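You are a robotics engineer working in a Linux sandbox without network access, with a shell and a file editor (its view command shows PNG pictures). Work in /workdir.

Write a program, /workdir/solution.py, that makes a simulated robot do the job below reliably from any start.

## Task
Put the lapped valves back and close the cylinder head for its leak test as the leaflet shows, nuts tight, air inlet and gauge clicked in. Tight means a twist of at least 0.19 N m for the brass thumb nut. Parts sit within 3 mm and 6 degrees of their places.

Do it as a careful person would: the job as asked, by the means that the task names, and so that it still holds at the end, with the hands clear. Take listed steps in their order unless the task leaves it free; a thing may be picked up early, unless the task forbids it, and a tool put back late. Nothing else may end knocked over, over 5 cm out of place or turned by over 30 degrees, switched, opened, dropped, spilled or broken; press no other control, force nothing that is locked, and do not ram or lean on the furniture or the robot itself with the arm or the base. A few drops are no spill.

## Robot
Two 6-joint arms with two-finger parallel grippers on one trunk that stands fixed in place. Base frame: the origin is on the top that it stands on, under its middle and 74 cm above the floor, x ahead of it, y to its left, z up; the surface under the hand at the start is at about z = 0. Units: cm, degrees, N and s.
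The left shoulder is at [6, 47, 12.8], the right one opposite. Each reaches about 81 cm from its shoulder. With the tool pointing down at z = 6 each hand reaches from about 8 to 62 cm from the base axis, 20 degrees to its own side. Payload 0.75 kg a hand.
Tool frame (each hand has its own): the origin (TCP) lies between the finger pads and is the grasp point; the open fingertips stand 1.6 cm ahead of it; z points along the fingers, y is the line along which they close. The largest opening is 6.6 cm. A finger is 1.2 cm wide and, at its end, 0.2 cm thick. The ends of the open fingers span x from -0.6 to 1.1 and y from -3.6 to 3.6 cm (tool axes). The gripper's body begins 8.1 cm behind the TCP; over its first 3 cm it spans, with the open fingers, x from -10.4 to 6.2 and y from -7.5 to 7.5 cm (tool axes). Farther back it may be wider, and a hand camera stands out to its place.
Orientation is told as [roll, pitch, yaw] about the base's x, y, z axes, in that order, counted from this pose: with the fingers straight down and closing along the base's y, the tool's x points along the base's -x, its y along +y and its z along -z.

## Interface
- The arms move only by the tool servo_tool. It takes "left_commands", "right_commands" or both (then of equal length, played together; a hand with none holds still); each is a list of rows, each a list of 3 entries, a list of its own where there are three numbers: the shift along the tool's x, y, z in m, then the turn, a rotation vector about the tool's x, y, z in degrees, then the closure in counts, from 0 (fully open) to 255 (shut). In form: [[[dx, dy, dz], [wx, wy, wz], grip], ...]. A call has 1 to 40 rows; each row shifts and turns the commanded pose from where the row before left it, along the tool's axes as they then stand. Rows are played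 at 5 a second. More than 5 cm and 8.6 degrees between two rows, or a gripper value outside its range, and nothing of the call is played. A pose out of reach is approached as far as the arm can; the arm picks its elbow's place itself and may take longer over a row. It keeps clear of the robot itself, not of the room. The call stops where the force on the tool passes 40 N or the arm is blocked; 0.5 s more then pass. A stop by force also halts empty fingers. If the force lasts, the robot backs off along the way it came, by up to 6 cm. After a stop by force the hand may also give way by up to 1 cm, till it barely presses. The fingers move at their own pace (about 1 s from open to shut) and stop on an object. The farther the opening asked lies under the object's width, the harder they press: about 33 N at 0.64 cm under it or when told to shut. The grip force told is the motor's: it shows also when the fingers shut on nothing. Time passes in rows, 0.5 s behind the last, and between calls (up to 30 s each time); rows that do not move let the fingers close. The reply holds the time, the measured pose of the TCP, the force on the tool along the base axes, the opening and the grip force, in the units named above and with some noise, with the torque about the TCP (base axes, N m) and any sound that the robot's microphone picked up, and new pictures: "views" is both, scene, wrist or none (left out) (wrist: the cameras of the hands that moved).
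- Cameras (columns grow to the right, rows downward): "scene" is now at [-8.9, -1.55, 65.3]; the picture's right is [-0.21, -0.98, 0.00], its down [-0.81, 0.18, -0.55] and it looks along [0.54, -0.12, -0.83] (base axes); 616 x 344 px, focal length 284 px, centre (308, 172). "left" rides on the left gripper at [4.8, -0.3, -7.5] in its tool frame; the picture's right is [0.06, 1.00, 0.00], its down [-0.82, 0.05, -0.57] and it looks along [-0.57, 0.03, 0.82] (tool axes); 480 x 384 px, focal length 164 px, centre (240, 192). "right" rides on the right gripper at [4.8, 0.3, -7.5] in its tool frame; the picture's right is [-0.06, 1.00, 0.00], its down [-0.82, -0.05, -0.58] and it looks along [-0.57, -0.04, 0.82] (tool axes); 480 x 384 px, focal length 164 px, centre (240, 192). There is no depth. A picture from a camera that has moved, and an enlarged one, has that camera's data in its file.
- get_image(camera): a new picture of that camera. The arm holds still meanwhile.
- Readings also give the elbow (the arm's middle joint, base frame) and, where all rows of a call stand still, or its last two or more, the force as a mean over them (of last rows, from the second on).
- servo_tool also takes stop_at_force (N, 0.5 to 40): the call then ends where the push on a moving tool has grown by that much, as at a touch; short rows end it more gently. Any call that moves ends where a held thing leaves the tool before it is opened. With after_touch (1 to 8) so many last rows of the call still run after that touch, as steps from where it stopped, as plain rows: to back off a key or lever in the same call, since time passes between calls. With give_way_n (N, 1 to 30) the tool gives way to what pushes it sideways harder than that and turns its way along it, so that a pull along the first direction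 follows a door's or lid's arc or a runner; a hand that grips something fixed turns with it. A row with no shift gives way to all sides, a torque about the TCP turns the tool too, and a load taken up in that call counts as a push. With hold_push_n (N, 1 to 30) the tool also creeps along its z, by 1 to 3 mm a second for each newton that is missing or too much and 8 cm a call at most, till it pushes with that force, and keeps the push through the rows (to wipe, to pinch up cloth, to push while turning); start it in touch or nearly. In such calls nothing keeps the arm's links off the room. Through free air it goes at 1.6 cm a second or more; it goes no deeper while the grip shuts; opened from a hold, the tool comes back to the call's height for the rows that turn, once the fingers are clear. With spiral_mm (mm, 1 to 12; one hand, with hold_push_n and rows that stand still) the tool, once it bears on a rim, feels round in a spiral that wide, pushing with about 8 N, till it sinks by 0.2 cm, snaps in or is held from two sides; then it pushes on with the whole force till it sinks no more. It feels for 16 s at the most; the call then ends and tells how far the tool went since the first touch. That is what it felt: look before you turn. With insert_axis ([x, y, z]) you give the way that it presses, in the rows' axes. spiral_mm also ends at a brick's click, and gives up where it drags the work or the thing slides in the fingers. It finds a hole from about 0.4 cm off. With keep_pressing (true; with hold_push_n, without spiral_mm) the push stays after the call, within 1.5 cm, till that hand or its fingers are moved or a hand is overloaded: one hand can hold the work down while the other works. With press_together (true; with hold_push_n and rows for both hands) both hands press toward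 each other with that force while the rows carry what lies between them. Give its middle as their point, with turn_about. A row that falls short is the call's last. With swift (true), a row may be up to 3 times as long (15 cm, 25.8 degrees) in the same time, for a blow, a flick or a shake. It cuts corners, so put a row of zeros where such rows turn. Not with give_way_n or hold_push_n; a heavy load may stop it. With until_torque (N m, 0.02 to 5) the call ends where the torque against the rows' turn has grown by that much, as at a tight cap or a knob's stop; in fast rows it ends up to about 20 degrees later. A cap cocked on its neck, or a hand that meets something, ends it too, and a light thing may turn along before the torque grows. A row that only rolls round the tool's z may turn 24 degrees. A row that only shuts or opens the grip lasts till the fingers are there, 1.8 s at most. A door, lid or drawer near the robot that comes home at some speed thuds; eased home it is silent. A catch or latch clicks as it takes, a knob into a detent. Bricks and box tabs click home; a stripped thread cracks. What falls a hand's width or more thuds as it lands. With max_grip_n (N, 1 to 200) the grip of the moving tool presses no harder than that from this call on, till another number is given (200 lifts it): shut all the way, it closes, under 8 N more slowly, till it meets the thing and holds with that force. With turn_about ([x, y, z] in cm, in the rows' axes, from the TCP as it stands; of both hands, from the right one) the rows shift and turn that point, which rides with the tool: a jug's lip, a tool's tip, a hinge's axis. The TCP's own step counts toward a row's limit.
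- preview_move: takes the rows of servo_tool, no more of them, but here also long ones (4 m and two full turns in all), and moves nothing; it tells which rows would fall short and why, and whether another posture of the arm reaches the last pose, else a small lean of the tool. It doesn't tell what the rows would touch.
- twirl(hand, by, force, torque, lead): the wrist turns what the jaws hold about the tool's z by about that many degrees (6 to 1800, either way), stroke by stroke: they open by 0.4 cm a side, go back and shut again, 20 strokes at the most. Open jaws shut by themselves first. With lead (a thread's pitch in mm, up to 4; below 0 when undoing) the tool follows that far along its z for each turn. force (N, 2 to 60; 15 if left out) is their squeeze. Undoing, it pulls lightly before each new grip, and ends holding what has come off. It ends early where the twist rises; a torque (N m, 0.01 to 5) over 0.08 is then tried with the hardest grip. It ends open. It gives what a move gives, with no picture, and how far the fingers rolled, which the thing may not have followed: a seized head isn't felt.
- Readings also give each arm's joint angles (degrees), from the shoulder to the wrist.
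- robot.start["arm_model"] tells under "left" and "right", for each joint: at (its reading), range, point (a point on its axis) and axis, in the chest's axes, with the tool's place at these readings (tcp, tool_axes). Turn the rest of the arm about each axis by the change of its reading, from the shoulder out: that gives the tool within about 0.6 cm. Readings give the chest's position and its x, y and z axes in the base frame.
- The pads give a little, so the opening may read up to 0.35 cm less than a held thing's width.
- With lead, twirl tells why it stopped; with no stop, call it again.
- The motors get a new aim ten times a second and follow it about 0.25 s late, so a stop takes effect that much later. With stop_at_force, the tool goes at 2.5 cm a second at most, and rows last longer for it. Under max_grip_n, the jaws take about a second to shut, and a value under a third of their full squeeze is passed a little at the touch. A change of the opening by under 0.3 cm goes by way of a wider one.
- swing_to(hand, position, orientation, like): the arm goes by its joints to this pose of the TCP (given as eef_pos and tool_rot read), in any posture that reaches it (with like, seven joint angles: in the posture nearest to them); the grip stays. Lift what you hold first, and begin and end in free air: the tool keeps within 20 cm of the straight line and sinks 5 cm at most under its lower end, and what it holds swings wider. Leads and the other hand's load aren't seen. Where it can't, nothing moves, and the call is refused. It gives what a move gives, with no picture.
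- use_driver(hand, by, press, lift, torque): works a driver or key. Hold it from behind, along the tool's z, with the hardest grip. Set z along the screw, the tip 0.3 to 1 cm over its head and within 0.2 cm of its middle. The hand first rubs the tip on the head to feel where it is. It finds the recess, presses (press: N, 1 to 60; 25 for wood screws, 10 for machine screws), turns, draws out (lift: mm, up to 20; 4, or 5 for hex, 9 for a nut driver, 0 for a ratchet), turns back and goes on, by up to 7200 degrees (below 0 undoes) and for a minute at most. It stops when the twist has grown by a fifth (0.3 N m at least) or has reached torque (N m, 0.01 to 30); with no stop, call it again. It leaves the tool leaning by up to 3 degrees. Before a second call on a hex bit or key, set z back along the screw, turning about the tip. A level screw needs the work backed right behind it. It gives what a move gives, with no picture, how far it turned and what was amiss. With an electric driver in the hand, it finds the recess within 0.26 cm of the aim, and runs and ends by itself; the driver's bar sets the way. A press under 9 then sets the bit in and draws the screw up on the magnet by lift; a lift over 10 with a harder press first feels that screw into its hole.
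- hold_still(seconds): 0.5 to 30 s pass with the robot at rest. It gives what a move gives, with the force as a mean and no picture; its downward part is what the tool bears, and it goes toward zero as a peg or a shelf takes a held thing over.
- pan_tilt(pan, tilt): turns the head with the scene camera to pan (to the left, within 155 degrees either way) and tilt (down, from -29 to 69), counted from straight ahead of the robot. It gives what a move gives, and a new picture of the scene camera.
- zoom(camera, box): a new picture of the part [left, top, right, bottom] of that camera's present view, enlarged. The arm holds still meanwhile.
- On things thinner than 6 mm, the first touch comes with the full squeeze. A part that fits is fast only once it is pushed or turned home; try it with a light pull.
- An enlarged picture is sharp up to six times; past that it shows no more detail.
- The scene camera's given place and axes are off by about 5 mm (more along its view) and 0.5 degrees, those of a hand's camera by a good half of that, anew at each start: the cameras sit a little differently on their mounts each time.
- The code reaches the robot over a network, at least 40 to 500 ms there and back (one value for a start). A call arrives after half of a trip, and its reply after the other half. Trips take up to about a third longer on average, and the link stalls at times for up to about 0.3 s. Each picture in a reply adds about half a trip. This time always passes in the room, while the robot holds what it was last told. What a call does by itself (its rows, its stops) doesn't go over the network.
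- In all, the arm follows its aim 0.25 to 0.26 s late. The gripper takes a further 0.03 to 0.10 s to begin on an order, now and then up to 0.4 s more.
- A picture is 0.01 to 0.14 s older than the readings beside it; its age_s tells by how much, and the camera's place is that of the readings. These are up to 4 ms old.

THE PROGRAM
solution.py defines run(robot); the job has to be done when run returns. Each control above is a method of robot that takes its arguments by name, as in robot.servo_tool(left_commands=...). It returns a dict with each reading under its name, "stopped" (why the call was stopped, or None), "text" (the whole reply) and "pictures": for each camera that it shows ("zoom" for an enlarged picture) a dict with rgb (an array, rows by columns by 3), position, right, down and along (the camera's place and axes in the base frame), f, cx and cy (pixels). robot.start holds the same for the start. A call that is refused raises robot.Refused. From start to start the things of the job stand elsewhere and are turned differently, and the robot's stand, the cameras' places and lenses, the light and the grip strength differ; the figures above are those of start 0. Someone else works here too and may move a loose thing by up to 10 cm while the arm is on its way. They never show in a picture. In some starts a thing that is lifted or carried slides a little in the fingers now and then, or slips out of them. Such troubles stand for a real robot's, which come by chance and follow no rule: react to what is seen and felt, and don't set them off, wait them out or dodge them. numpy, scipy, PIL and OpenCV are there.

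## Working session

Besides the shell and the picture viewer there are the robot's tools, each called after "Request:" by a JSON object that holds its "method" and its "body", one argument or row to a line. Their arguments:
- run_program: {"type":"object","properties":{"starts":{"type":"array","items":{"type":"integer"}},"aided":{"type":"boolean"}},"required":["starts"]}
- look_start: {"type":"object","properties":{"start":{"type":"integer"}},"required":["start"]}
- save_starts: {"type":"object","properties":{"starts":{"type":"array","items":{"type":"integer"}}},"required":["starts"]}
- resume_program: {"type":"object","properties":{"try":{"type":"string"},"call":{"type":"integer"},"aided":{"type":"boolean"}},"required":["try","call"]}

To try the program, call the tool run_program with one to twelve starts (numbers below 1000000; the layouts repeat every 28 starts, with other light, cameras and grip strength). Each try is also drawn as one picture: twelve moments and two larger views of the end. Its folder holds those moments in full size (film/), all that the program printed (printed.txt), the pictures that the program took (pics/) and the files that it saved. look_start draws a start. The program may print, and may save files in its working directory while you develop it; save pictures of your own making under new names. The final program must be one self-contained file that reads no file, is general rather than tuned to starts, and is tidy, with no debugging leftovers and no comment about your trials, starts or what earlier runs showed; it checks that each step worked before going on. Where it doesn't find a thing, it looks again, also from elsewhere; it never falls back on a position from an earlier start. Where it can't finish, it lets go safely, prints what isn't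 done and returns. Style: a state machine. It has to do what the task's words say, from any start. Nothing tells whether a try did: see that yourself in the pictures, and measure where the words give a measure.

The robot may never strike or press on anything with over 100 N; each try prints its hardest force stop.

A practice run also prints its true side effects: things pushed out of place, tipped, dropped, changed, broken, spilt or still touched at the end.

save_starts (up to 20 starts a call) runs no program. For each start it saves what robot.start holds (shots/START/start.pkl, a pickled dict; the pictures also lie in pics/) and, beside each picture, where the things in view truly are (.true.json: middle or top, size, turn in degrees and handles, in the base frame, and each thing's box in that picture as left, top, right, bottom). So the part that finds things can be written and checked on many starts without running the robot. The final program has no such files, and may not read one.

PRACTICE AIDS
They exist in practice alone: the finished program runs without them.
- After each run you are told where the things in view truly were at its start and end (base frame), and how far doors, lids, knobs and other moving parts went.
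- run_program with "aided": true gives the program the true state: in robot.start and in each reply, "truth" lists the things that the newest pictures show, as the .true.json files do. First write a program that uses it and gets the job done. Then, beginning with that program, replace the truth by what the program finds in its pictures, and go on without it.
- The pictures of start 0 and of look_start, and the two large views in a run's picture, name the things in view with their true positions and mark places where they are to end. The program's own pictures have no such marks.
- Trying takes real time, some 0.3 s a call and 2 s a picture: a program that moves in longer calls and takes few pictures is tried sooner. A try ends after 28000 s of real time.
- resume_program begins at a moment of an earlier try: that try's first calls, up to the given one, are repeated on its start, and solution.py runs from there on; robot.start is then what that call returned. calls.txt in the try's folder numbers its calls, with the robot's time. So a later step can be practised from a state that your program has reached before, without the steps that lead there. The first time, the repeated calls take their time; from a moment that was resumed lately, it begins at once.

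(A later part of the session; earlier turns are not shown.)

Request:
{"method": "run_program", "body": {
  "starts": [56,58,65,75]
}}

```text
start 56: the program ran to its end; ended at 1176 s after 541 calls; force stops 1, the hardest at 40 N; side effects: none; picture: runs/029_start56/film.png
truly, at the start (base frame, cm): large lapped valve middle [8.8, -13.3, 0.7], turned -26.0 degrees; small lapped valve middle [13.6, -4.0, 0.6], turned -72.0 degrees; hollow dowel middle [14.8, -15.7, 1.0], turned 46.0 degrees; hollow dowel middle [31.6, -24.7, 1.0], turned 115.0 degrees; red rubber seal middle [37.6, 8.8, 1.4], turned -70.0 degrees; blue test plate middle [44.8, -36.4, 1.4], turned 127.0 degrees; brass thumb nut middle [7.1, -30.8, 1.6], turned -78.0 degrees; brass thumb nut middle [13.3, -36.4, 1.6], turned 76.0 degrees; brass thumb nut middle [49.3, -14.9, 1.6], turned -113.0 degrees; brass thumb nut middle [39.7, -21.3, 1.6], turned -100.0 degrees; yellow air inlet middle [37.0, -26.7, 2.2], turned 5.0 degrees; pressure gauge middle [19.7, -21.6, 2.5], turned 121.0 degrees; black lamp surround middle [46.5, 46.0, 0.7], turned -90.0 degrees; white roller middle [32.3, -48.6, 1.6], turned 180.0 degrees; long reflector middle [36.5, 39.4, 1.0], turned -90.0 degrees; worn brown roller middle [41.3, -48.6, 1.6], turned 180.0 degrees
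truly, at the end (base frame, cm): red rubber seal middle [28.5, -14.0, 10.3], turned -90.0 degrees; blue test plate middle [28.5, -14.1, 11.9], turned -90.0 degrees; brass thumb nut middle [25.6, -18.1, 13.3], turned -136.0 degrees; brass thumb nut middle [31.6, -17.8, 13.3], turned -10.0 degrees; brass thumb nut middle [31.6, -11.9, 13.3], turned 125.0 degrees; brass thumb nut middle [25.6, -11.7, 13.3], turned -43.0 degrees; yellow air inlet middle [28.5, -17.0, 14.4], turned 50.0 degrees; pressure gauge middle [19.7, -21.6, 2.5], turned 121.0 degrees; new blue roller middle [23.3, -57.4, 1.6], turned 180.0 degrees; white roller middle [32.3, -57.4, 1.6], turned 180.0 degrees; new blue roller middle [23.3, -53.0, 1.6], turned 180.0 degrees; spacer ring middle [26.5, -68.0, 0.6], turned -90.0 degrees; white roller middle [32.3, -53.0, 1.6], turned 180.0 degrees; pulley nut middle [33.0, -68.0, 0.7], turned -90.0 degrees; new blue roller middle [23.3, -48.6, 1.6], turned 180.0 degrees; roller board middle [32.3, -53.0, 0.5], turned -90.0 degrees
', 'stopped in row 15 (left hand): the force on the tool passed its limit at 40 N (the readings are from after the stop); the commanded pose is now the measured one'] [25.97 -9.37 13.90] [-74.54 29.33 70.13 12.39 48.42 92.06] [-2.50 11.00 -3.10]
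calibrate: stopped in row 15 (left hand): the force on the tool passed its limit at 40 N (the readings are from after the stop); the commanded pose is now the measured one
RECOVER t=988 c=482 real=1006
CHOOSE t=991 c=485 real=1012
   plan gauge [-3.49 31.44 1.57] -> gauge left lean -30 z4.0 depth 0.80 cost 5.0
CALIBRATE t=991 c=485 real=1012
   cal left 3 8 rms 0.77 [-0.50 0.15 0.59 1.42 2.28 -2.16 -0.01 -0.16 -0.07 -0.11 0.40 0.18 -0.29 -0.01 -0.06 -0.12 1.10 0.02 0.05] [148.  148.  142.5]
CHOOSE t=1032 c=504 real=1048
   plan gauge [-3.49 31.44 1.57] -> gauge left lean -30 z4.0 depth 0.80 cost 5.0
APPROACH t=1032 c=504 real=1048
   look: NOT FOUND gauge [-3.49 31.44 1.57] d110
SEARCH t=1044 c=507 real=1057
   seen  leaf 54.2 d111
CHOOSE t=1060 c=510 real=1069
SEARCH t=1060 c=510 real=1069
   seen  leaf 54.2 d112
CHOOSE t=1069 c=512 real=1076
SEARCH t=1069 c=512 real=1076
   seen  leaf 54.2 d113
CHOOSE t=1077 c=514 real=1083
SEARCH t=1077 c=514 real=1083
   seen gauge [26.52 16.18 1.57] t64 0.36 leaf 54.2 d114
CHOOSE t=1090 c=517 real=1092
   plan gauge [26.52 16.18 1.57] -> gauge left lean 52 z4.0 depth 0.80 cost 5.7
APPROACH t=1098 c=518 real=1097
   look: NOT FOUND gauge [26.52 16.18 1.57] d115
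SEARCH t=1103 c=520 real=1100
   seen  leaf 54.2 d116
CHOOSE t=1116 c=523 real=1108
SEARCH t=1116 c=523 real=1108
   seen  leaf 54.2 d117
CHOOSE t=1119 c=525 real=1111
SEARCH t=1119 c=525 real=1111
   seen  leaf 54.2 d118
CHOOSE t=1122 c=527 real=1115
SEARCH t=1122 c=527 real=1115
   seen  leaf 54.2 d119
CHOOSE t=1126 c=529 real=1117
SEARCH t=1126 c=529 real=1117
   seen  leaf 54.2 d120
CHOOSE t=1128 c=531 real=1120
SEARCH t=1128 c=531 real=1120
   seen  leaf 54.2 d121
CHOOSE t=1134 c=533 real=1126
SEARCH t=1134 c=533 real=1126
   seen gauge [20.96 -19.16 1.58] t60 0.43 | gauge [18.67 -44.81 2.09] t91 0.37 leaf 54.2 d122
CHOOSE t=1142 c=535 real=1131
SEARCH t=1142 c=535 real=1139
   seen gauge [20.35 -21.89 2.50] t180 0.48 leaf 54.2 d123
CHOOSE t=1153 c=537 real=1145
   plan gauge [20.35 -21.89 2.50] -> bench right lean -135 z2.2 depth 0.80 cost 12.3
APPROACH t=1153 c=537 real=1152
   look gauge d [-0.57 0.37 -0.03] z 2.47 tilt 0 merit 0.65 d124
CHOOSE t=1167 c=539 real=1159
FINISH t=1167 c=539 real=1159
Not done: gauge

start 58: the program ran to its end; ended at 374 s after 167 calls; force stops 0; side effects: none; picture: runs/029_start58/film.png
truly, at the start (base frame, cm): large lapped valve middle [13.9, -0.3, 0.7], turned 4.0 degrees; small lapped valve middle [47.8, 1.6, 0.6], turned -50.0 degrees; red rubber seal middle [36.5, 3.6, 1.4], turned -88.0 degrees; blue test plate middle [41.1, -12.4, 1.4], turned -80.0 degrees; brass thumb nut middle [42.1, -21.5, 1.6], turned 3.0 degrees; brass thumb nut middle [42.4, -43.2, 1.6], turned -31.0 degrees; brass thumb nut middle [49.4, -26.1, 1.6], turned 38.0 degrees; brass thumb nut middle [37.7, -38.0, 1.6], turned -77.0 degrees; yellow air inlet middle [21.5, -39.9, 3.0], turned 114.0 degrees; pressure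 gauge middle [20.8, -31.0, 2.5], turned -13.0 degrees; white roller middle [32.3, -53.6, 1.6], turned -180.0 degrees; black lamp surround middle [46.5, 41.0, 0.7], turned -90.0 degrees; new blue roller middle [23.3, -53.6, 1.6], turned -180.0 degrees; nut board middle [23.4, -38.3, 0.9], turned -79.0 degrees; white roller middle [32.3, -58.0, 1.6], turned -180.0 degrees; long reflector middle [36.5, 34.4, 1.0], turned -90.0 degrees
truly, at the end (base frame, cm): large lapped valve middle [29.7, -19.9, 6.0], turned -143.0 degrees; small lapped valve middle [27.1, -19.9, 6.0], turned -115.0 degrees; hollow dowel middle [18.7, -24.0, 0.6], turned -93.0 degrees; hollow dowel middle [12.4, -23.9, 0.6], turned 99.0 degrees; red rubber seal middle [36.5, 3.6, 1.4], turned -88.0 degrees; blue test plate middle [41.1, -12.4, 1.4], turned -80.0 degrees; brass thumb nut middle [42.1, -21.5, 1.6], turned 3.0 degrees; brass thumb nut middle [42.4, -43.2, 1.6], turned -31.0 degrees; brass thumb nut middle [49.4, -26.1, 1.6], turned 38.0 degrees; brass thumb nut middle [37.7, -38.0, 1.6], turned -77.0 degrees; yellow air inlet middle [21.5, -39.9, 3.0], turned 114.0 degrees; pressure gauge middle [20.8, -31.0, 2.5], turned -13.0 degrees; long reflector middle [36.5, 34.4, 1.0], turned -90.0 degrees; black lamp surround middle [46.5, 41.0, 0.7], turned -90.0 degrees
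t of reach
RECOVER t=335 c=145 real=350
CHOOSE t=338 c=148 real=352
SEARCH t=338 c=148 real=352
   text: ["right hand out of reach, approached as far as the arm can: row 27 (row 27: the arm would meet the robot's body; short by 0.9 cm and 1.0 degrees)", "right joints allow a turn about the tool's z of: [30.0, 0.0]"] [-6.44 -4.05 36.04] [112.05 7.30 59.36 -15.45 92.72 -72.28] [3.50 -7.60 -4.40]
search: out of reach
RECOVER t=344 c=149 real=356
CHOOSE t=348 c=152 real=358
SEARCH t=348 c=152 real=358
   text: ["right hand out of reach, approached as far as the arm can: row 1 (row 1: the arm would meet the robot's body; short by 1.0 cm and 0.0 degrees)", "right joints allow a turn about the tool's z of: [30.0, 0.0]"] [-7.35 -4.28 38.38] [113.39 10.77 49.42 -15.96 99.51 -73.04] [7.00 -13.20 -12.30]
search: out of reach
RECOVER t=349 c=153 real=359
CHOOSE t=352 c=156 real=361
SEARCH t=352 c=156 real=361
   text: ["right hand out of reach, approached as far as the arm can: row 28 (row 28: the arm would meet the robot's body; short by 0.7 cm and 1.0 degrees)", "right joints allow a turn about the tool's z of: [30.0, 0.0]"] [-6.43 -4.02 36.07] [112.14 7.48 59.07 -15.73 92.96 -72.14] [5.80 -12.40 -8.20]
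search: out of reach
RECOVER t=358 c=157 real=365
CHOOSE t=361 c=160 real=366
SEARCH t=361 c=160 real=366
   text: ["right hand out of reach, approached as far as the arm can: row 1 (row 1: the arm would meet the robot's body; short by 1.0 cm and 0.0 degrees)", "right joints allow a turn about the tool's z of: [30.0, 0.0]"] [-7.31 -4.13 38.46] [113.45 10.83 49.35 -16.37 99.15 -72.96] [6.90 -12.30 -13.10]
search: out of reach
RECOVER t=363 c=161 real=367
CHOOSE t=366 c=164 real=369
SEARCH t=366 c=164 real=369
   text: ["right hand out of reach, approached as far as the arm can: row 28 (row 28: the arm would meet the robot's body; short by 0.9 cm and 1.0 degrees)", "right joints allow a turn about the tool's z of: [30.0, 0.0]"] [-6.46 -4.12 35.98] [112.14 7.35 59.33 -15.53 92.98 -71.93] [6.90 -13.00 -8.80]
search: out of reach
FINISH t=372 c=165 real=373
   text: ["right hand out of reach, approached as far as the arm can: row 1 (row 1: the arm would meet the robot's body; short by 1.9 cm and 0.0 degrees)", "right joints allow a turn about the tool's z of: [30.0, 0.0]"] [-6.47 -4.07 35.99] [112.12 7.47 59.14 -15.52 93.04 -71.96] [5.80 -11.40 -8.70]
finish: out of reach
Not done: dowel 2, seal, plate, thumb nut 1, thumb nut 2, thumb nut 3, thumb nut 4, air inlet, gauge

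start 65: the program ran to its end; ended at 774 s after 449 calls; force stops 0; side effects: none; picture: runs/029_start65/film.png
truly, at the start (base frame, cm): large lapped valve middle [6.3, -16.0, 0.7], turned 64.0 degrees; small lapped valve middle [10.2, -2.4, 0.6], turned 135.0 degrees; hollow dowel middle [12.1, 7.0, 1.0], turned 26.0 degrees; red rubber seal middle [41.9, 7.2, 1.4], turned -77.0 degrees; blue test plate middle [45.3, -34.4, 1.4], turned -166.0 degrees; brass thumb nut middle [12.2, -31.3, 1.6], turned 74.0 degrees; brass thumb nut middle [25.1, -51.1, 2.2], turned -178.0 degrees; brass thumb nut middle [50.5, -42.8, 1.6], turned 80.0 degrees; brass thumb nut middle [27.8, -33.0, 2.4], turned 180.0 degrees; yellow air inlet middle [17.7, -39.3, 2.2], turned 140.0 degrees; pressure gauge middle [41.4, -5.6, 2.5], turned 121.0 degrees; nut board middle [29.5, -34.0, 0.9], turned -94.0 degrees; long reflector middle [36.5, 39.4, 1.0], turned -90.0 degrees; new blue roller middle [20.2, -50.0, 1.6], turned 174.0 degrees; white roller middle [29.1, -50.9, 1.6], turned 174.0 degrees; orange indicator bulb middle [30.5, 27.0, 2.9], turned -90.0 degrees
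truly, at the end (base frame, cm): red rubber seal middle [28.6, -14.0, 10.3], turned -90.0 degrees; blue test plate middle [28.6, -14.1, 11.9], turned -90.0 degrees; brass thumb nut middle [25.6, -11.7, 13.3], turned -78.0 degrees; brass thumb nut middle [25.6, -18.1, 13.3], turned -150.0 degrees; brass thumb nut middle [31.6, -17.8, 13.3], turned -104.0 degrees; brass thumb nut middle [31.6, -11.9, 13.3], turned 163.0 degrees; yellow air inlet middle [28.6, -17.0, 14.4], turned 122.0 degrees; pressure gauge middle [28.6, -13.6, 14.7], turned 144.0 degrees; white roller middle [28.2, -59.6, 1.6], turned 174.0 degrees; new blue roller middle [19.3, -58.7, 1.6], turned 174.0 degrees; white roller middle [28.7, -55.3, 1.6], turned 174.0 degrees; spacer ring middle [26.5, -68.0, 0.6], turned -90.0 degrees; new blue roller middle [19.7, -54.3, 1.6], turned 174.0 degrees; worn brown roller middle [37.2, -60.6, 1.6], turned 174.0 degrees; pulley nut middle [33.0, -68.0, 0.7], turned -90.0 degrees; white roller middle [29.1, -50.9, 1.6], turned 174.0 degrees
ok2 True [0.00 -0.00 -0.00] 0.71 d65
GRASP t=699 c=397 real=776
   at [0.01 0.29 -0.03] [1.50 -0.20 5.10]
   held [-0.07 0.01 -0.01] [0.56 -0.22 0.07] 0.47 gap 1.26 d66
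CARRY t=702 c=400 real=779
   held [0.01 -0.01 0.00] [-0.01 0.28 -0.00] 0.46 gap 1.26 d67
   site [0.01 0.00 -0.01 0.07 -0.09 0.07] 0.68 n258 d68
INSERT t=707 c=403 real=786
   trim [0.01 0.03 1.15] tilt 0.5 F [-2.40 -2.00 1.30] 
   sunk [0.05 0.10 0.58] tilt 1.1 F [-2.80 -3.00 0.90] 
CLICK t=711 c=406 real=789
   down 0.2 [0.02 0.06 -0.07] tilt 0.1 F [12.30 15.40 4.60]  snap
RELEASE t=712 c=407 real=790
VERIFY t=714 c=409 real=793
   fitted [-0.01 -0.01 -0.00 0.05 -0.04 -0.00] 0.66 d69
Fitted: air inlet
CHOOSE t=714 c=410 real=794
   plan gauge [41.09 -6.00 2.50] -> gauge right lean 0 z4.0 depth 0.80 cost 0.7
APPROACH t=714 c=410 real=794
   look gauge d [0.03 -0.02 0.04] z 2.54 tilt 0 merit 0.83 d70
   look2 False [0.00 0.00 0.00] 0.05 d71
SEARCH t=720 c=415 real=800
   seen gauge [43.13 -8.46 2.09] t93 0.44 leaf 53.5 d72
CHOOSE t=724 c=417 real=804
   plan gauge [43.13 -8.46 2.09] -> gauge right lean 75 z4.0 depth 0.80 cost 4.5
APPROACH t=724 c=417 real=805
   look gauge d [0.02 -0.02 0.03] z 2.11 tilt 90 merit 0.39 d73
   look2 True [0.00 0.00 0.01] 0.69 d74
GRASP t=734 c=422 real=812
   at [0.23 -0.13 0.18] [1.60 0.30 4.10]
   held [-0.06 0.00 0.04] [0.03 -0.08 0.12] 0.72 gap 4.05 d75
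CARRY t=737 c=425 real=816
   text: ['right hand out of reach, approached as far as the arm can: row 8 (row 8: the arm is stretched; short by 0.4 cm and 0.0 degrees)', "right joints allow a turn about the tool's z of: [260.0, -90.0]"] [44.13 -9.61 20.71] [39.48 50.12 15.27 14.96 115.69 -85.11] [-6.80 -4.50 -2.60]
carry: out of reach
RECOVER t=740 c=426 real=819
CARRY t=742 c=428 real=821
   held [0.00 0.00 -0.00] [0.02 0.11 0.07] 0.76 gap 4.05 d76
   site [0.03 0.03 0.01 -0.07 -0.08 0.03] 0.67 n300 d77
INSERT t=748 c=431 real=830
   trim [0.00 -0.12 3.14] tilt 2.2 F [-1.60 -2.60 -1.00] 
   sunk [0.01 0.11 0.90] tilt 1.3 F [-1.50 -11.60 0.70] 
   sunk [0.00 0.09 0.53] tilt 2.0 F [-1.30 -5.70 2.70] 
CLICK t=758 c=441 real=840
   down 0.2 [0.01 0.03 0.52] tilt 0.8 F [0.50 15.00 -4.70] 
   down -0.3 [0.01 0.06 0.16] tilt 1.3 F [0.00 1.90 4.60] 
   down -0.6 [-0.01 0.08 0.01] tilt 0.4 F [-2.30 -1.50 4.60]  snap
RELEASE t=761 c=444 real=848
VERIFY t=764 c=446 real=853
   fitted [-0.03 0.02 0.09 0.01 0.02 -0.00] 0.69 d78
Fitted: gauge
CHOOSE t=764 c=447 real=854
FINISH t=764 c=447 real=854
All parts are fitted.

start 75: the program ran to its end; ended at 776 s after 408 calls; force stops 0; side effects: none; picture: runs/029_start75/film.png
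truly, at the start (base frame, cm): large lapped valve middle [5.8, -17.3, 0.7], turned 91.0 degrees; small lapped valve middle [13.8, 8.5, 0.7], turned 171.0 degrees; hollow dowel middle [29.3, 0.1, 1.0], turned 157.0 degrees; red rubber seal middle [38.4, 10.6, 1.4], turned -86.0 degrees; blue test plate middle [43.5, -15.6, 1.4], turned -63.0 degrees; brass thumb nut middle [22.7, -0.5, 1.6], turned -11.0 degrees; brass thumb nut middle [27.1, -43.7, 1.6], turned -165.0 degrees; brass thumb nut middle [15.1, -35.9, 1.6], turned 162.0 degrees; brass thumb nut middle [11.7, -11.1, 1.6], turned 77.0 degrees; yellow air inlet middle [40.8, -0.9, 2.2], turned -8.0 degrees; pressure gauge middle [49.8, -39.6, 2.5], turned 174.0 degrees; valve block middle [24.9, 11.2, 1.6], turned -103.0 degrees; seal rest middle [38.2, 9.6, 0.6], turned -86.0 degrees; orange indicator bulb middle [30.5, 22.0, 2.9], turned -90.0 degrees; clear stop bulb middle [25.0, 22.0, 3.1], turned -90.0 degrees; push rivet middle [36.2, 22.0, 1.7], turned -90.0 degrees
truly, at the end (base frame, cm): hollow dowel middle [25.6, -18.1, 10.5], turned 99.0 degrees; red rubber seal middle [28.6, -14.0, 10.3], turned -90.0 degrees; blue test plate middle [28.5, -13.9, 11.9], turned -90.0 degrees; brass thumb nut middle [31.6, -17.8, 13.3], turned -30.0 degrees; brass thumb nut middle [31.6, -11.9, 13.3], turned -174.0 degrees; brass thumb nut middle [25.6, -11.7, 13.3], turned 106.0 degrees; brass thumb nut middle [25.6, -18.1, 13.3], turned 32.0 degrees; yellow air inlet middle [28.5, -16.8, 14.4], turned -61.0 degrees; pressure gauge middle [28.5, -13.4, 14.7], turned 160.0 degrees; new blue roller middle [23.3, -57.4, 1.6], turned 180.0 degrees; white roller middle [32.3, -57.4, 1.6], turned 180.0 degrees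; new blue roller middle [23.3, -53.0, 1.6], turned 180.0 degrees; spacer ring middle [26.5, -68.0, 0.6], turned -90.0 degrees; white roller middle [32.3, -53.0, 1.6], turned 180.0 degrees; pulley nut middle [33.0, -68.0, 0.7], turned -90.0 degrees; new blue roller middle [23.3, -48.6, 1.6], turned 180.0 degrees
1 -0.09 2.21] tw 0.17 gap 2.24 32N [2.40 3.00 2.60] 
   roll 4 q5 20.1 tip [-0.01 -0.08 2.21] tw 0.20 gap 2.24 32N [2.50 2.30 2.20] 
   roll 4 q5 23.4 tip [-0.01 -0.08 2.21] tw 0.24 gap 2.24 32N [2.80 2.40 2.40] 
   roll 4 q5 27.2 tip [-0.02 -0.08 2.21] tw 0.31 gap 2.22 31N [1.30 0.40 0.10] 
   roll 4 q5 30.8 tip [-0.02 -0.07 2.21] tw 0.33 gap 2.22 31N [1.90 1.10 0.30] 
   roll 4 q5 34.5 tip [-0.02 -0.07 2.21] tw 0.41 gap 2.23 31N [2.70 3.30 1.80] 
RELEASE t=700 c=355 real=746
VERIFY t=706 c=357 real=750
   fitted [0.04 -0.02 -0.08 0.12 0.21 0.00] 0.50 d63
Fitted: thumb nut 4
CHOOSE t=706 c=358 real=750
   plan air inlet [39.93 -0.81 2.15] -> air inlet right lean -8 z2.4 depth 0.45 cost 0.9
APPROACH t=706 c=358 real=752
   look air inlet d [0.09 -0.06 -0.04] z 2.11 tilt 0 merit 0.69 d64
   look2 True [0.00 -0.00 0.02] 0.63 d65
GRASP t=715 c=363 real=757
   at [-0.03 -0.54 0.04] [-4.70 -6.10 2.60]
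   held [0.19 0.01 -0.10] [-0.96 -4.59 0.07] 0.56 gap 1.25 d66
CARRY t=717 c=366 real=760
   held [-0.01 0.00 0.02] [0.36 -0.12 -0.02] 0.52 gap 1.26 d67
   site [-0.01 0.02 -0.04 0.07 0.06 0.11] 0.63 n353 d68
INSERT t=723 c=369 real=767
   trim [0.03 -0.02 1.39] tilt 0.3 F [-2.30 -4.40 1.10] 
   sunk [0.10 0.05 0.96] tilt 0.1 F [-2.10 -2.80 9.20] 
   sunk [0.07 0.01 0.26] tilt 1.4 F [-4.80 -6.10 3.30] 
CLICK t=730 c=375 real=774
   down 0.2 [0.03 -0.05 0.09] tilt 0.3 F [9.10 10.40 -0.20]  snap
RELEASE t=731 c=376 real=776
VERIFY t=734 c=378 real=780
   fitted [-0.01 0.01 0.00 -0.06 0.05 -0.00] 0.70 d69
Fitted: air inlet
CHOOSE t=734 c=379 real=781
   plan gauge [48.72 -39.28 2.50] -> gauge right lean -8 z4.0 depth 0.80 cost 0.7
APPROACH t=734 c=379 real=781
   look gauge d [0.24 -0.25 0.05] z 2.55 tilt 0 merit 0.81 d70
   look2 True [-0.00 0.03 -0.01] 0.67 d71
GRASP t=743 c=384 real=788
   at [1.23 0.43 0.70] [-0.20 0.00 5.40]
   held [-0.03 0.05 -0.02] [-2.81 0.72 0.45] 0.71 gap 3.88 d72
CARRY t=746 c=387 real=791
   held [0.01 -0.01 -0.02] [-0.44 -0.41 0.08] 0.74 gap 3.88 d73
   site [-0.00 0.00 -0.04 -0.03 0.05 0.07] 0.61 n595 d74
INSERT t=752 c=390 real=798
   trim [0.15 -0.00 1.98] tilt 2.6 F [-0.40 0.20 -0.10] 
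   sunk [0.05 -0.08 0.73] tilt 0.6 F [-2.90 -6.30 -1.40] 
CLICK t=765 c=402 real=811
   down 0.2 [-0.03 -0.09 0.14] tilt 0.5 F [2.30 3.50 5.50]  snap
RELEASE t=766 c=403 real=813
VERIFY t=769 c=405 real=818
   fitted [-0.02 -0.00 0.05 -0.21 0.20 0.00] 0.83 d75
Fitted: gauge
CHOOSE t=769 c=406 real=819
FINISH t=769 c=406 real=819
All parts are fitted.
```

```bash
cd /workdir; cut -c1-210 runs/029_start58/printed.txt | head -150 | grep -v '^SEARCH\|^CHOOSE\|^RELEASE\|^VERIFY\|^INSERT\|^GRASP\|^CARRY\|^APPROACH' | head -95
```

```text
SURVEY t=0 c=0 real=0
   seen seal [36.17 3.83 1.70] t0 0.86 | gauge [21.22 -31.25 2.50] t0 0.74 | plate [41.32 -12.23 1.40] t0 0.72 | air inlet [21.98 -40.27 2.95] t0 0.71 | dowel [14.93 -23.79 1.00] t0 0.70 | dowel [11.31 -23.53 1
CALIBRATE t=5 c=16 real=42
   cal right 3 8 rms 0.62 [0.91 -0.17 -0.31 -0.35 -2.28 1.88 0.07 -0.06 0.36 -0.15 0.31 -0.10 0.15 -0.12 0.16 0.23 -0.01 -0.34 -0.10] [176.5 169.5 162. ]
   seen thumb nut [49.83 -25.81 1.60] t0 0.51 | small valve [54.66 -30.41 0.66] t83 0.38 leaf 54.1 d1
   plan small valve [47.85 1.93 0.66] -> small valve right lean 60 z6.7 depth 0.30 cost 2.0
   look small valve d [0.03 -0.18 0.05] z 0.70 tilt 83 merit 0.75 d2
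   look2 True [0.02 0.01 -0.03] 0.75 d3
   at [-0.07 0.04 -0.03] [-11.10 -12.10 2.40]
   held [-0.01 -0.01 -0.00] [0.24 -0.47 0.42] 0.83 gap 1.93 d4
   held [0.01 0.00 -0.02] [0.05 -0.06 0.09] 0.77 gap 1.93 d5
   site [0.01 0.00 0.01 0.05 0.05 0.06] 0.89 n78 d6
   trim [0.08 0.04 4.66] tilt 0.5 F [3.70 1.50 1.80] 
   sunk [-0.06 -0.02 3.49] tilt 1.8 F [-1.10 -0.40 2.40] 
   down 2.1 [0.04 0.07 2.17] tilt 0.2 F [1.50 1.80 4.20] 
   fitted [-0.01 0.00 -0.00 0.04 0.09 -0.00] 0.78 d7
Fitted: small valve
   plan large valve [13.87 -0.22 0.66] -> large valve right lean 75 z6.7 depth 0.30 cost 2.1
   look large valve d [0.19 -0.40 0.08] z 0.74 tilt 82 merit 0.49 d8
   look2 True [0.01 -0.00 -0.05] 0.60 d9
   at [-0.40 0.08 -0.28] [-2.00 -11.40 0.90]
   held [0.04 -0.01 0.02] [-0.10 -0.58 -0.36] 0.56 gap 2.34 d10
   held [-0.00 0.01 0.00] [-0.00 -0.11 -0.01] 0.76 gap 2.34 d11
   site [0.03 -0.00 0.04 0.01 0.07 0.03] 0.78 n119 d12
   trim [0.12 0.09 4.45] tilt 0.9 F [3.50 -0.20 1.20] 
   sunk [-0.03 0.07 3.54] tilt 1.6 F [-1.40 -1.20 3.30] 
   down 2.1 [0.02 0.03 2.15] tilt 0.3 F [2.20 0.50 3.30] 
   fitted [0.01 -0.01 0.00 0.18 0.27 0.00] 0.79 d13
Fitted: large valve
   plan dowel [11.31 -23.53 1.00] -> dowel 1 right lean 15 z1.6 depth 0.45 cost 0.9
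   look dowel d [0.32 0.06 -0.63] z 0.37 tilt 0 merit 0.79 d14
   look2 True [-0.03 0.07 0.24] 0.59 d15
   at [-0.23 0.15 -0.12] [0.30 1.90 4.10]
   held [-0.20 -0.02 0.14] [0.05 -14.35 0.02] 0.46 gap 1.09 d16
   held [-0.02 -0.02 0.02] [-0.15 0.16 -0.08] 0.36 gap 1.09 d17
   site [0.02 -0.00 0.02 -0.06 -0.07 0.10] 0.73 n61 d18
   trim [-0.01 0.00 3.60] tilt 0.3 F [3.30 4.20 3.90] 
   sunk [-0.00 0.02 2.80] tilt 1.7 F [-0.90 -0.70 2.20] 
   down 1.2 [0.00 0.07 2.62] tilt 1.4 F [3.00 0.10 22.70] 
   HEARD : thud
   fitted [0.02 0.02 0.02 -0.35 0.25 0.00] 0.55 d19
Fitted: dowel 1
   plan dowel [15.18 -23.74 1.00] -> dowel 2 right lean 15 z1.6 depth 0.45 cost 1.0
   look: NOT FOUND dowel [15.18 -23.74 1.00] d20
   seen gauge [21.32 -31.16 2.50] t0 0.66 leaf 54.1 d21
   seen  leaf 54.1 d22
   seen plate [41.33 -12.25 1.40] t0 0.86 | seal [36.54 3.70 1.32] t0 0.65 | gauge [53.34 -1.11 1.57] t61 0.30 leaf 54.1 d23
   seen thumb nut [43.15 -43.07 1.60] t0 0.57 | thumb nut [38.33 -37.89 1.60] t0 0.51 | air inlet [22.07 -40.02 2.95] t0 0.41 | dowel [36.08 -47.71 0.60] t91 0.31 leaf 54.1 d24
   seen seal [36.48 3.71 1.30] t0 0.84 leaf 54.1 d25
   seen  leaf 54.1 d26
   seen gauge [22.13 -31.10 2.50] t180 0.59 leaf 54.1 d27
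   seen thumb nut [38.30 -37.83 1.60] t0 0.50 | dowel [55.58 -38.85 0.58] t97 0.35 | dowel [52.62 -49.27 0.60] t84 0.35 leaf 54.1 d28
   seen  leaf 54.1 d29
   seen thumb nut [43.20 -42.93 1.60] t0 0.45 leaf 54.1 d30
   seen seal [36.55 3.78 1.32] t0 0.62 | dowel [45.81 28.86 0.61] t85 0.31 | gauge [45.06 29.38 2.50] t0 0.30 leaf 54.1 d31
   seen plate [41.34 -12.25 1.40] t0 0.69 | thumb nut [49.81 -25.78 1.60] t0 0.51 | dowel [53.69 -12.75 0.59] t85 0.35 | dowel [53.57 -3.88 0.59] t85 0.35 | dowel [53.68 -11.70 0.59] t85 0.34 leaf 54.1 d32
   seen thumb nut [42.49 -21.34 1.60] t0 0.62 | thumb nut [38.29 -37.90 1.60] t0 0.57 leaf 54.1 d33
   seen  leaf 54.1 d34
   seen  leaf 54.1 d35
   seen  leaf 54.1 d36
   text: ["right hand out of reach, approached as far as the arm can: row 26 (row 26: the arm would meet the robot's body; short by 2.3 cm and 2.0 degrees)", "right joints allow a turn about the tool's z of: [3
search: out of reach
RECOVER t=317 c=133 real=336
   text: ["right hand out of reach, approached as far as the arm can: row 1 (row 1: the arm would meet the robot's body; short by 0.8 cm and 0.0 degrees)", "right joints allow a turn about the tool's z of: [30.
search: out of reach
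RECOVER t=322 c=137 real=339
   text: ["right hand out of reach, approached as far as the arm can: row 27 (row 27: the arm would meet the robot's body; short by 0.8 cm and 1.0 degrees)", "right joints allow a turn about the tool's z of: [3
search: out of reach
RECOVER t=331 c=141 real=346
   text: ["right hand out of reach, approached as far as the arm can: row 1 (row 1: the arm would meet the robot's body; short by 1.1 cm and 0.0 degrees)", "right joints allow a turn about the tool's z of: [30.
search: out of reach
RECOVER t=335 c=145 real=350
   text: ["right hand out of reach, approached as far as the arm can: row 27 (row 27: the arm would meet the robot's body; short by 0.9 cm and 1.0 degrees)", "right joints allow a turn about the tool's z of: [3
search: out of reach
RECOVER t=344 c=149 real=356
   text: ["right hand out of reach, approached as far as the arm can: row 1 (row 1: the arm would meet the robot's body; short by 1.0 cm and 0.0 degrees)", "right joints allow a turn about the tool's z of: [30.
search: out of reach
RECOVER t=349 c=153 real=359
   text: ["right hand out of reach, approached as far as the arm can: row 28 (row 28: the arm would meet the robot's body; short by 0.7 cm and 1.0 degrees)", "right joints allow a turn about the tool's z of: [3
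search: out of reach
RECOVER t=358 c=157 real=365
```

```bash
cd /workdir && wc -l src/*.py && cat dev/b.sh dev/dbg.py
```

```text
    90 src/10_geometry.py
   233 src/20_arm.py
   177 src/30_edges.py
   170 src/35_shapes.py
    72 src/40_models.py
    49 src/45_gripper.py
   109 src/50_kinds.py
   167 src/55_bench.py
   142 src/60_sight.py
   100 src/65_survey.py
   179 src/70_find.py
    97 src/75_close.py
   172 src/80_plan.py
   344 src/90_job.py
  2101 total
#!/bin/bash
# build solution.py: b.sh (clean) or b.sh d [extra files] (with the development wrapper)
cd /workdir
python3 - "$@" <<'P'
import sys,glob
parts=[open(f).read().rstrip('\n') for f in sorted(glob.glob('src/*.py'))]
s='\n\n\n'.join(parts)+'\n'
if len(sys.argv)>1: s+=open('dev/dbg.py').read()+''.join(open(f).read() for f in sys.argv[2:])
open('solution.py','w').write(s)
P
python3 -m py_compile solution.py && python3 -c "import solution" && (python3 -m pyflakes solution.py 2>/dev/null; true)


# ======== development wrapper ========
import pickle, time, traceback
np.set_printoptions(precision=2,suppress=True,linewidth=200)
G=dict(job=None,n=0,views=[],t0=time.time(),calls=0,rec=[])
def F(v): return '['+' '.join('%.2f'%x for x in np.ravel(v))+']'
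def show(tag,view,items,scale=1):
    m=(255*(view.rgb/255.)**0.8).astype(np.uint8)
    m[view.hidden>0]=(m[view.hidden>0]*0.8+np.array([0,0,30])).astype(np.uint8)
    cols=[(0,255,0),(255,0,255),(0,255,255),(255,255,0),(255,0,0)]
    for k,(shape,T) in enumerate(items):
        for u in outline(shape,T,view)[1]:
            cv2.circle(m,tuple(int(v) for v in np.rint(u*16)),10,cols[k%5],-1,cv2.LINE_AA,4)
    cv2.imwrite('d%03d_%s.jpg'%(G['n'],tag),m[...,::-1],[cv2.IMWRITE_JPEG_QUALITY,85]); G['n']+=1
    return 'd%d'%(G['n']-1)
def keep(tag,view,**k):
    G['rec'].append(dict(k,tag=tag,n=G['n'],png=cv2.imencode('.png',view.rgb)[1],hid=cv2.imencode('.png',view.hidden)[1],f=view.f,centre=view.centre,camera=view.camera))
def wrap_fn(name,after,before=None):
    old=globals()[name]
    def new(*a,**k):
        b=before(*a,**k) if before else None
        r=old(*a,**k); after(r,b,*a,**k); return r
    globals()[name]=new
wrap_fn('snapshot',lambda r,b,*a,**k:G['views'].append(r) or G['views'].__delitem__(slice(0,-3)))
def _a(r,b,hand,bench,thing):
    v,s=r; keep('look',v,kind=thing.kind.name,guess=thing.pose,pose=s and s.pose,tool=hand.tool)
    if s is None: print('   look: NOT FOUND',thing.kind.name,F(thing.middle),show('look',v,[(thing.kind.shape,thing.pose)]))
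    else: print('   look',s.kind.name,'d',F(s.middle-thing.middle),'z %.2f tilt %.0f merit %.2f'%(s.middle[2],s.tilt,s.merit),show('look',v,[(s.kind.shape,s.pose)]))
wrap_fn('see_part',_a)
def _a(r,b,hand,bench,thing,v1):
    v=G['views'][-1]; keep('look2',v,kind=thing.kind.name,pose=thing.pose,tool=hand.tool)
    print('   look2',r,F(thing.middle-b),'%.2f'%fit(thing.kind.shape,thing.pose,[v],leeway(.01,.01),(2,))[1],show('look2',v,[(thing.kind.shape,thing.pose)]))
wrap_fn('see_part_again',_a,lambda h,b,t,v:t.middle.copy())
def _a(r,b,hand,load,hold):
    v=G['views'][-1]; keep('held',v,kind=load.kind.name,pose=hand.tool@load.pose,tool=hand.tool,centre=hold.centre) if 0 else keep('held',v,kind=load.kind.name,pose=hand.tool@load.pose,guess=hand.tool@b,tool=hand.tool,grip=hold.centre)
    print('   held',F(apply(load.pose,hold.centre)-apply(b,hold.centre)),F(turn_of(load.pose@inverse(b))),'%.2f gap %.2f'%(r,hand.gap),show('held',v,[(load.kind.shape,hand.tool@load.pose)]))
wrap_fn('see_load',_a,lambda h,l,o:l.pose.copy())
def _a(r,b,hand,bench,screen):
    v,H=r; shape=Group([bench.assembly()],[(screen.kind.shape,inverse(bench.head)@screen.pose)]); G['site']=r
    if G['state']=='verify': return
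    print('   site',F(difference(bench.head,H)),'%.2f n%d'%(fit(shape,H,[v],leeway(.01,.01),(2,))[1],len(outline(shape,H,v)[0])),show('site',v,[(shape,H)]))
wrap_fn('see_head',_a)
def _a(r,b,hand,bench,kind,place,highest):
    v,H=G['site']; keep('fitted',v,kind=kind.name,pose=H@r[0],head=H)
    print('   fitted',F(difference(place,r[0])),'%.2f'%r[1],show('fitted',v,[(Group([kind.shape],[(bench.assembly(),inverse(r[0]))]),H@r[0])]))
wrap_fn('see_fitted',_a)
def _a(r,b,bench,view,white,near):
    new=[t for t in bench.loose if t not in b]
    print('   seen',' | '.join('%s %s t%.0f %.2f'%(t.kind.name,F(t.middle),t.tilt,t.merit) for t in new),'leaf %.1f'%bench.leaflets[1].min(),show('seen',view,[(t.kind.shape,t.pose) for t in new+bench.boards]))
wrap_fn('take_in',_a,lambda bench,*a:list(bench.loose))
def wrap_method(cls,name,after):
    old=getattr(cls,name)
    def new(self,*a,**k):
        try: return old(self,*a,**k)
        finally: after(self,*a,**k)
    setattr(cls,name,new)
def where(tag):
    j=G['job']; h=j.hand; s='   %s'%tag
    if j.load is not None and j.target is not None:
        now=h.tool@j.load.pose; s+=' %s tilt %.1f'%(F(apply(inverse(j.target),now[:3,3]) if j.target[2,2]>0.9 else now[:3,3]-j.target[:3,3]),angle_between(now[:3,2],j.target[:3,2]))
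    print(s,'F',F(h.force),h.heard[-12:] if G['state']=='click' else '')
wrap_method(Hand,'trim',lambda s,*a:where('trim'))
wrap_method(Hand,'sink',lambda s,*a:where('sunk'))
wrap_method(Job,'lower_to',lambda s,h,*a:where('down %.1f'%h))
def _r(s,angle,gap,**k):
    if angle>0: print('   roll %d q5 %.1f tip %s tw %.2f gap %.2f %.0fN'%(angle,s.q[5],F(apply(s.tool,[0,0,1.6])-G['job'].target[:3,3]),s.twist,s.gap,s.reply[s.side+'_grip_force']),F(s.force),'STOP' if s.reply['stopped'] else '')
wrap_method(Hand,'roll',_r)
def _c(s):
    m=s.misfit(s.hand.errors)
    print('   cal',s.hand.side,len(s.of_fingers),len(s.of_head),'rms %.2f'%np.sqrt(np.mean(m**2)),F(s.hand.errors),s.hand.white)
wrap_method(Calibration,'run',_c)
def state_wrap(name):
    old=getattr(Job,name)
    def new(self):
        G['job']=self; G['state']=name
        t=max(h.reply['clock'] for h in self.hands)
        print('%s t=%.0f c=%d real=%.0f'%(name.upper(),t,G['calls'],time.time()-G['t0']))
        if name=='grasp':
            h=self.hand; p=self.plan; print('   at',F(apply(inverse(h.tool),apply(p.thing.pose,p.hold.centre))-apply(inverse(p.hold.tool),p.hold.centre)),F(h.force))
        try: r=old(self)
        except Interrupted: print('   text:',[l for l in self.hand.reply['text'].split('\n') if not l.startswith(('left','right_','chest','head','clock'))],F(self.hand.tool[:3,3]),F(self.hand.q),F(self.hand.force)); raise
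        if name=='choose' and self.plan is not None and r in (State.APPROACH,State.CALIBRATE):
            p=self.plan; print('   plan %s %s -> %s %s lean %.0f z%.1f depth %.2f cost %.1f'%(p.thing.kind.name,F(p.thing.middle),p.seat.name,p.hand.side,p.hold.lean,p.hold.centre[2],p.hold.style[2],p.cost))
        if name=='grasp' and self.load is None: print('   GAP WRONG')
        return r
    setattr(Job,name,new)
for _s in State:
    if _s is not State.END: state_wrap(_s.name.lower())
class Counted:
    def __init__(s,r): s.r=r; s.start=r.start; s.Refused=r.Refused
    def __getattr__(s,n):
        def f(**k):
            G['calls']+=1; r=getattr(s.r,n)(**k)
            if 'heard' in r.get('text','') and G['state']!='click': print('   HEARD',r['text'].partition('heard')[2].split('\n')[0])
            return r
        return f
def run(robot):
    try: Job(Counted(robot)).run()
    finally: pickle.dump(G['rec'],open('rec.pkl','wb'))
```

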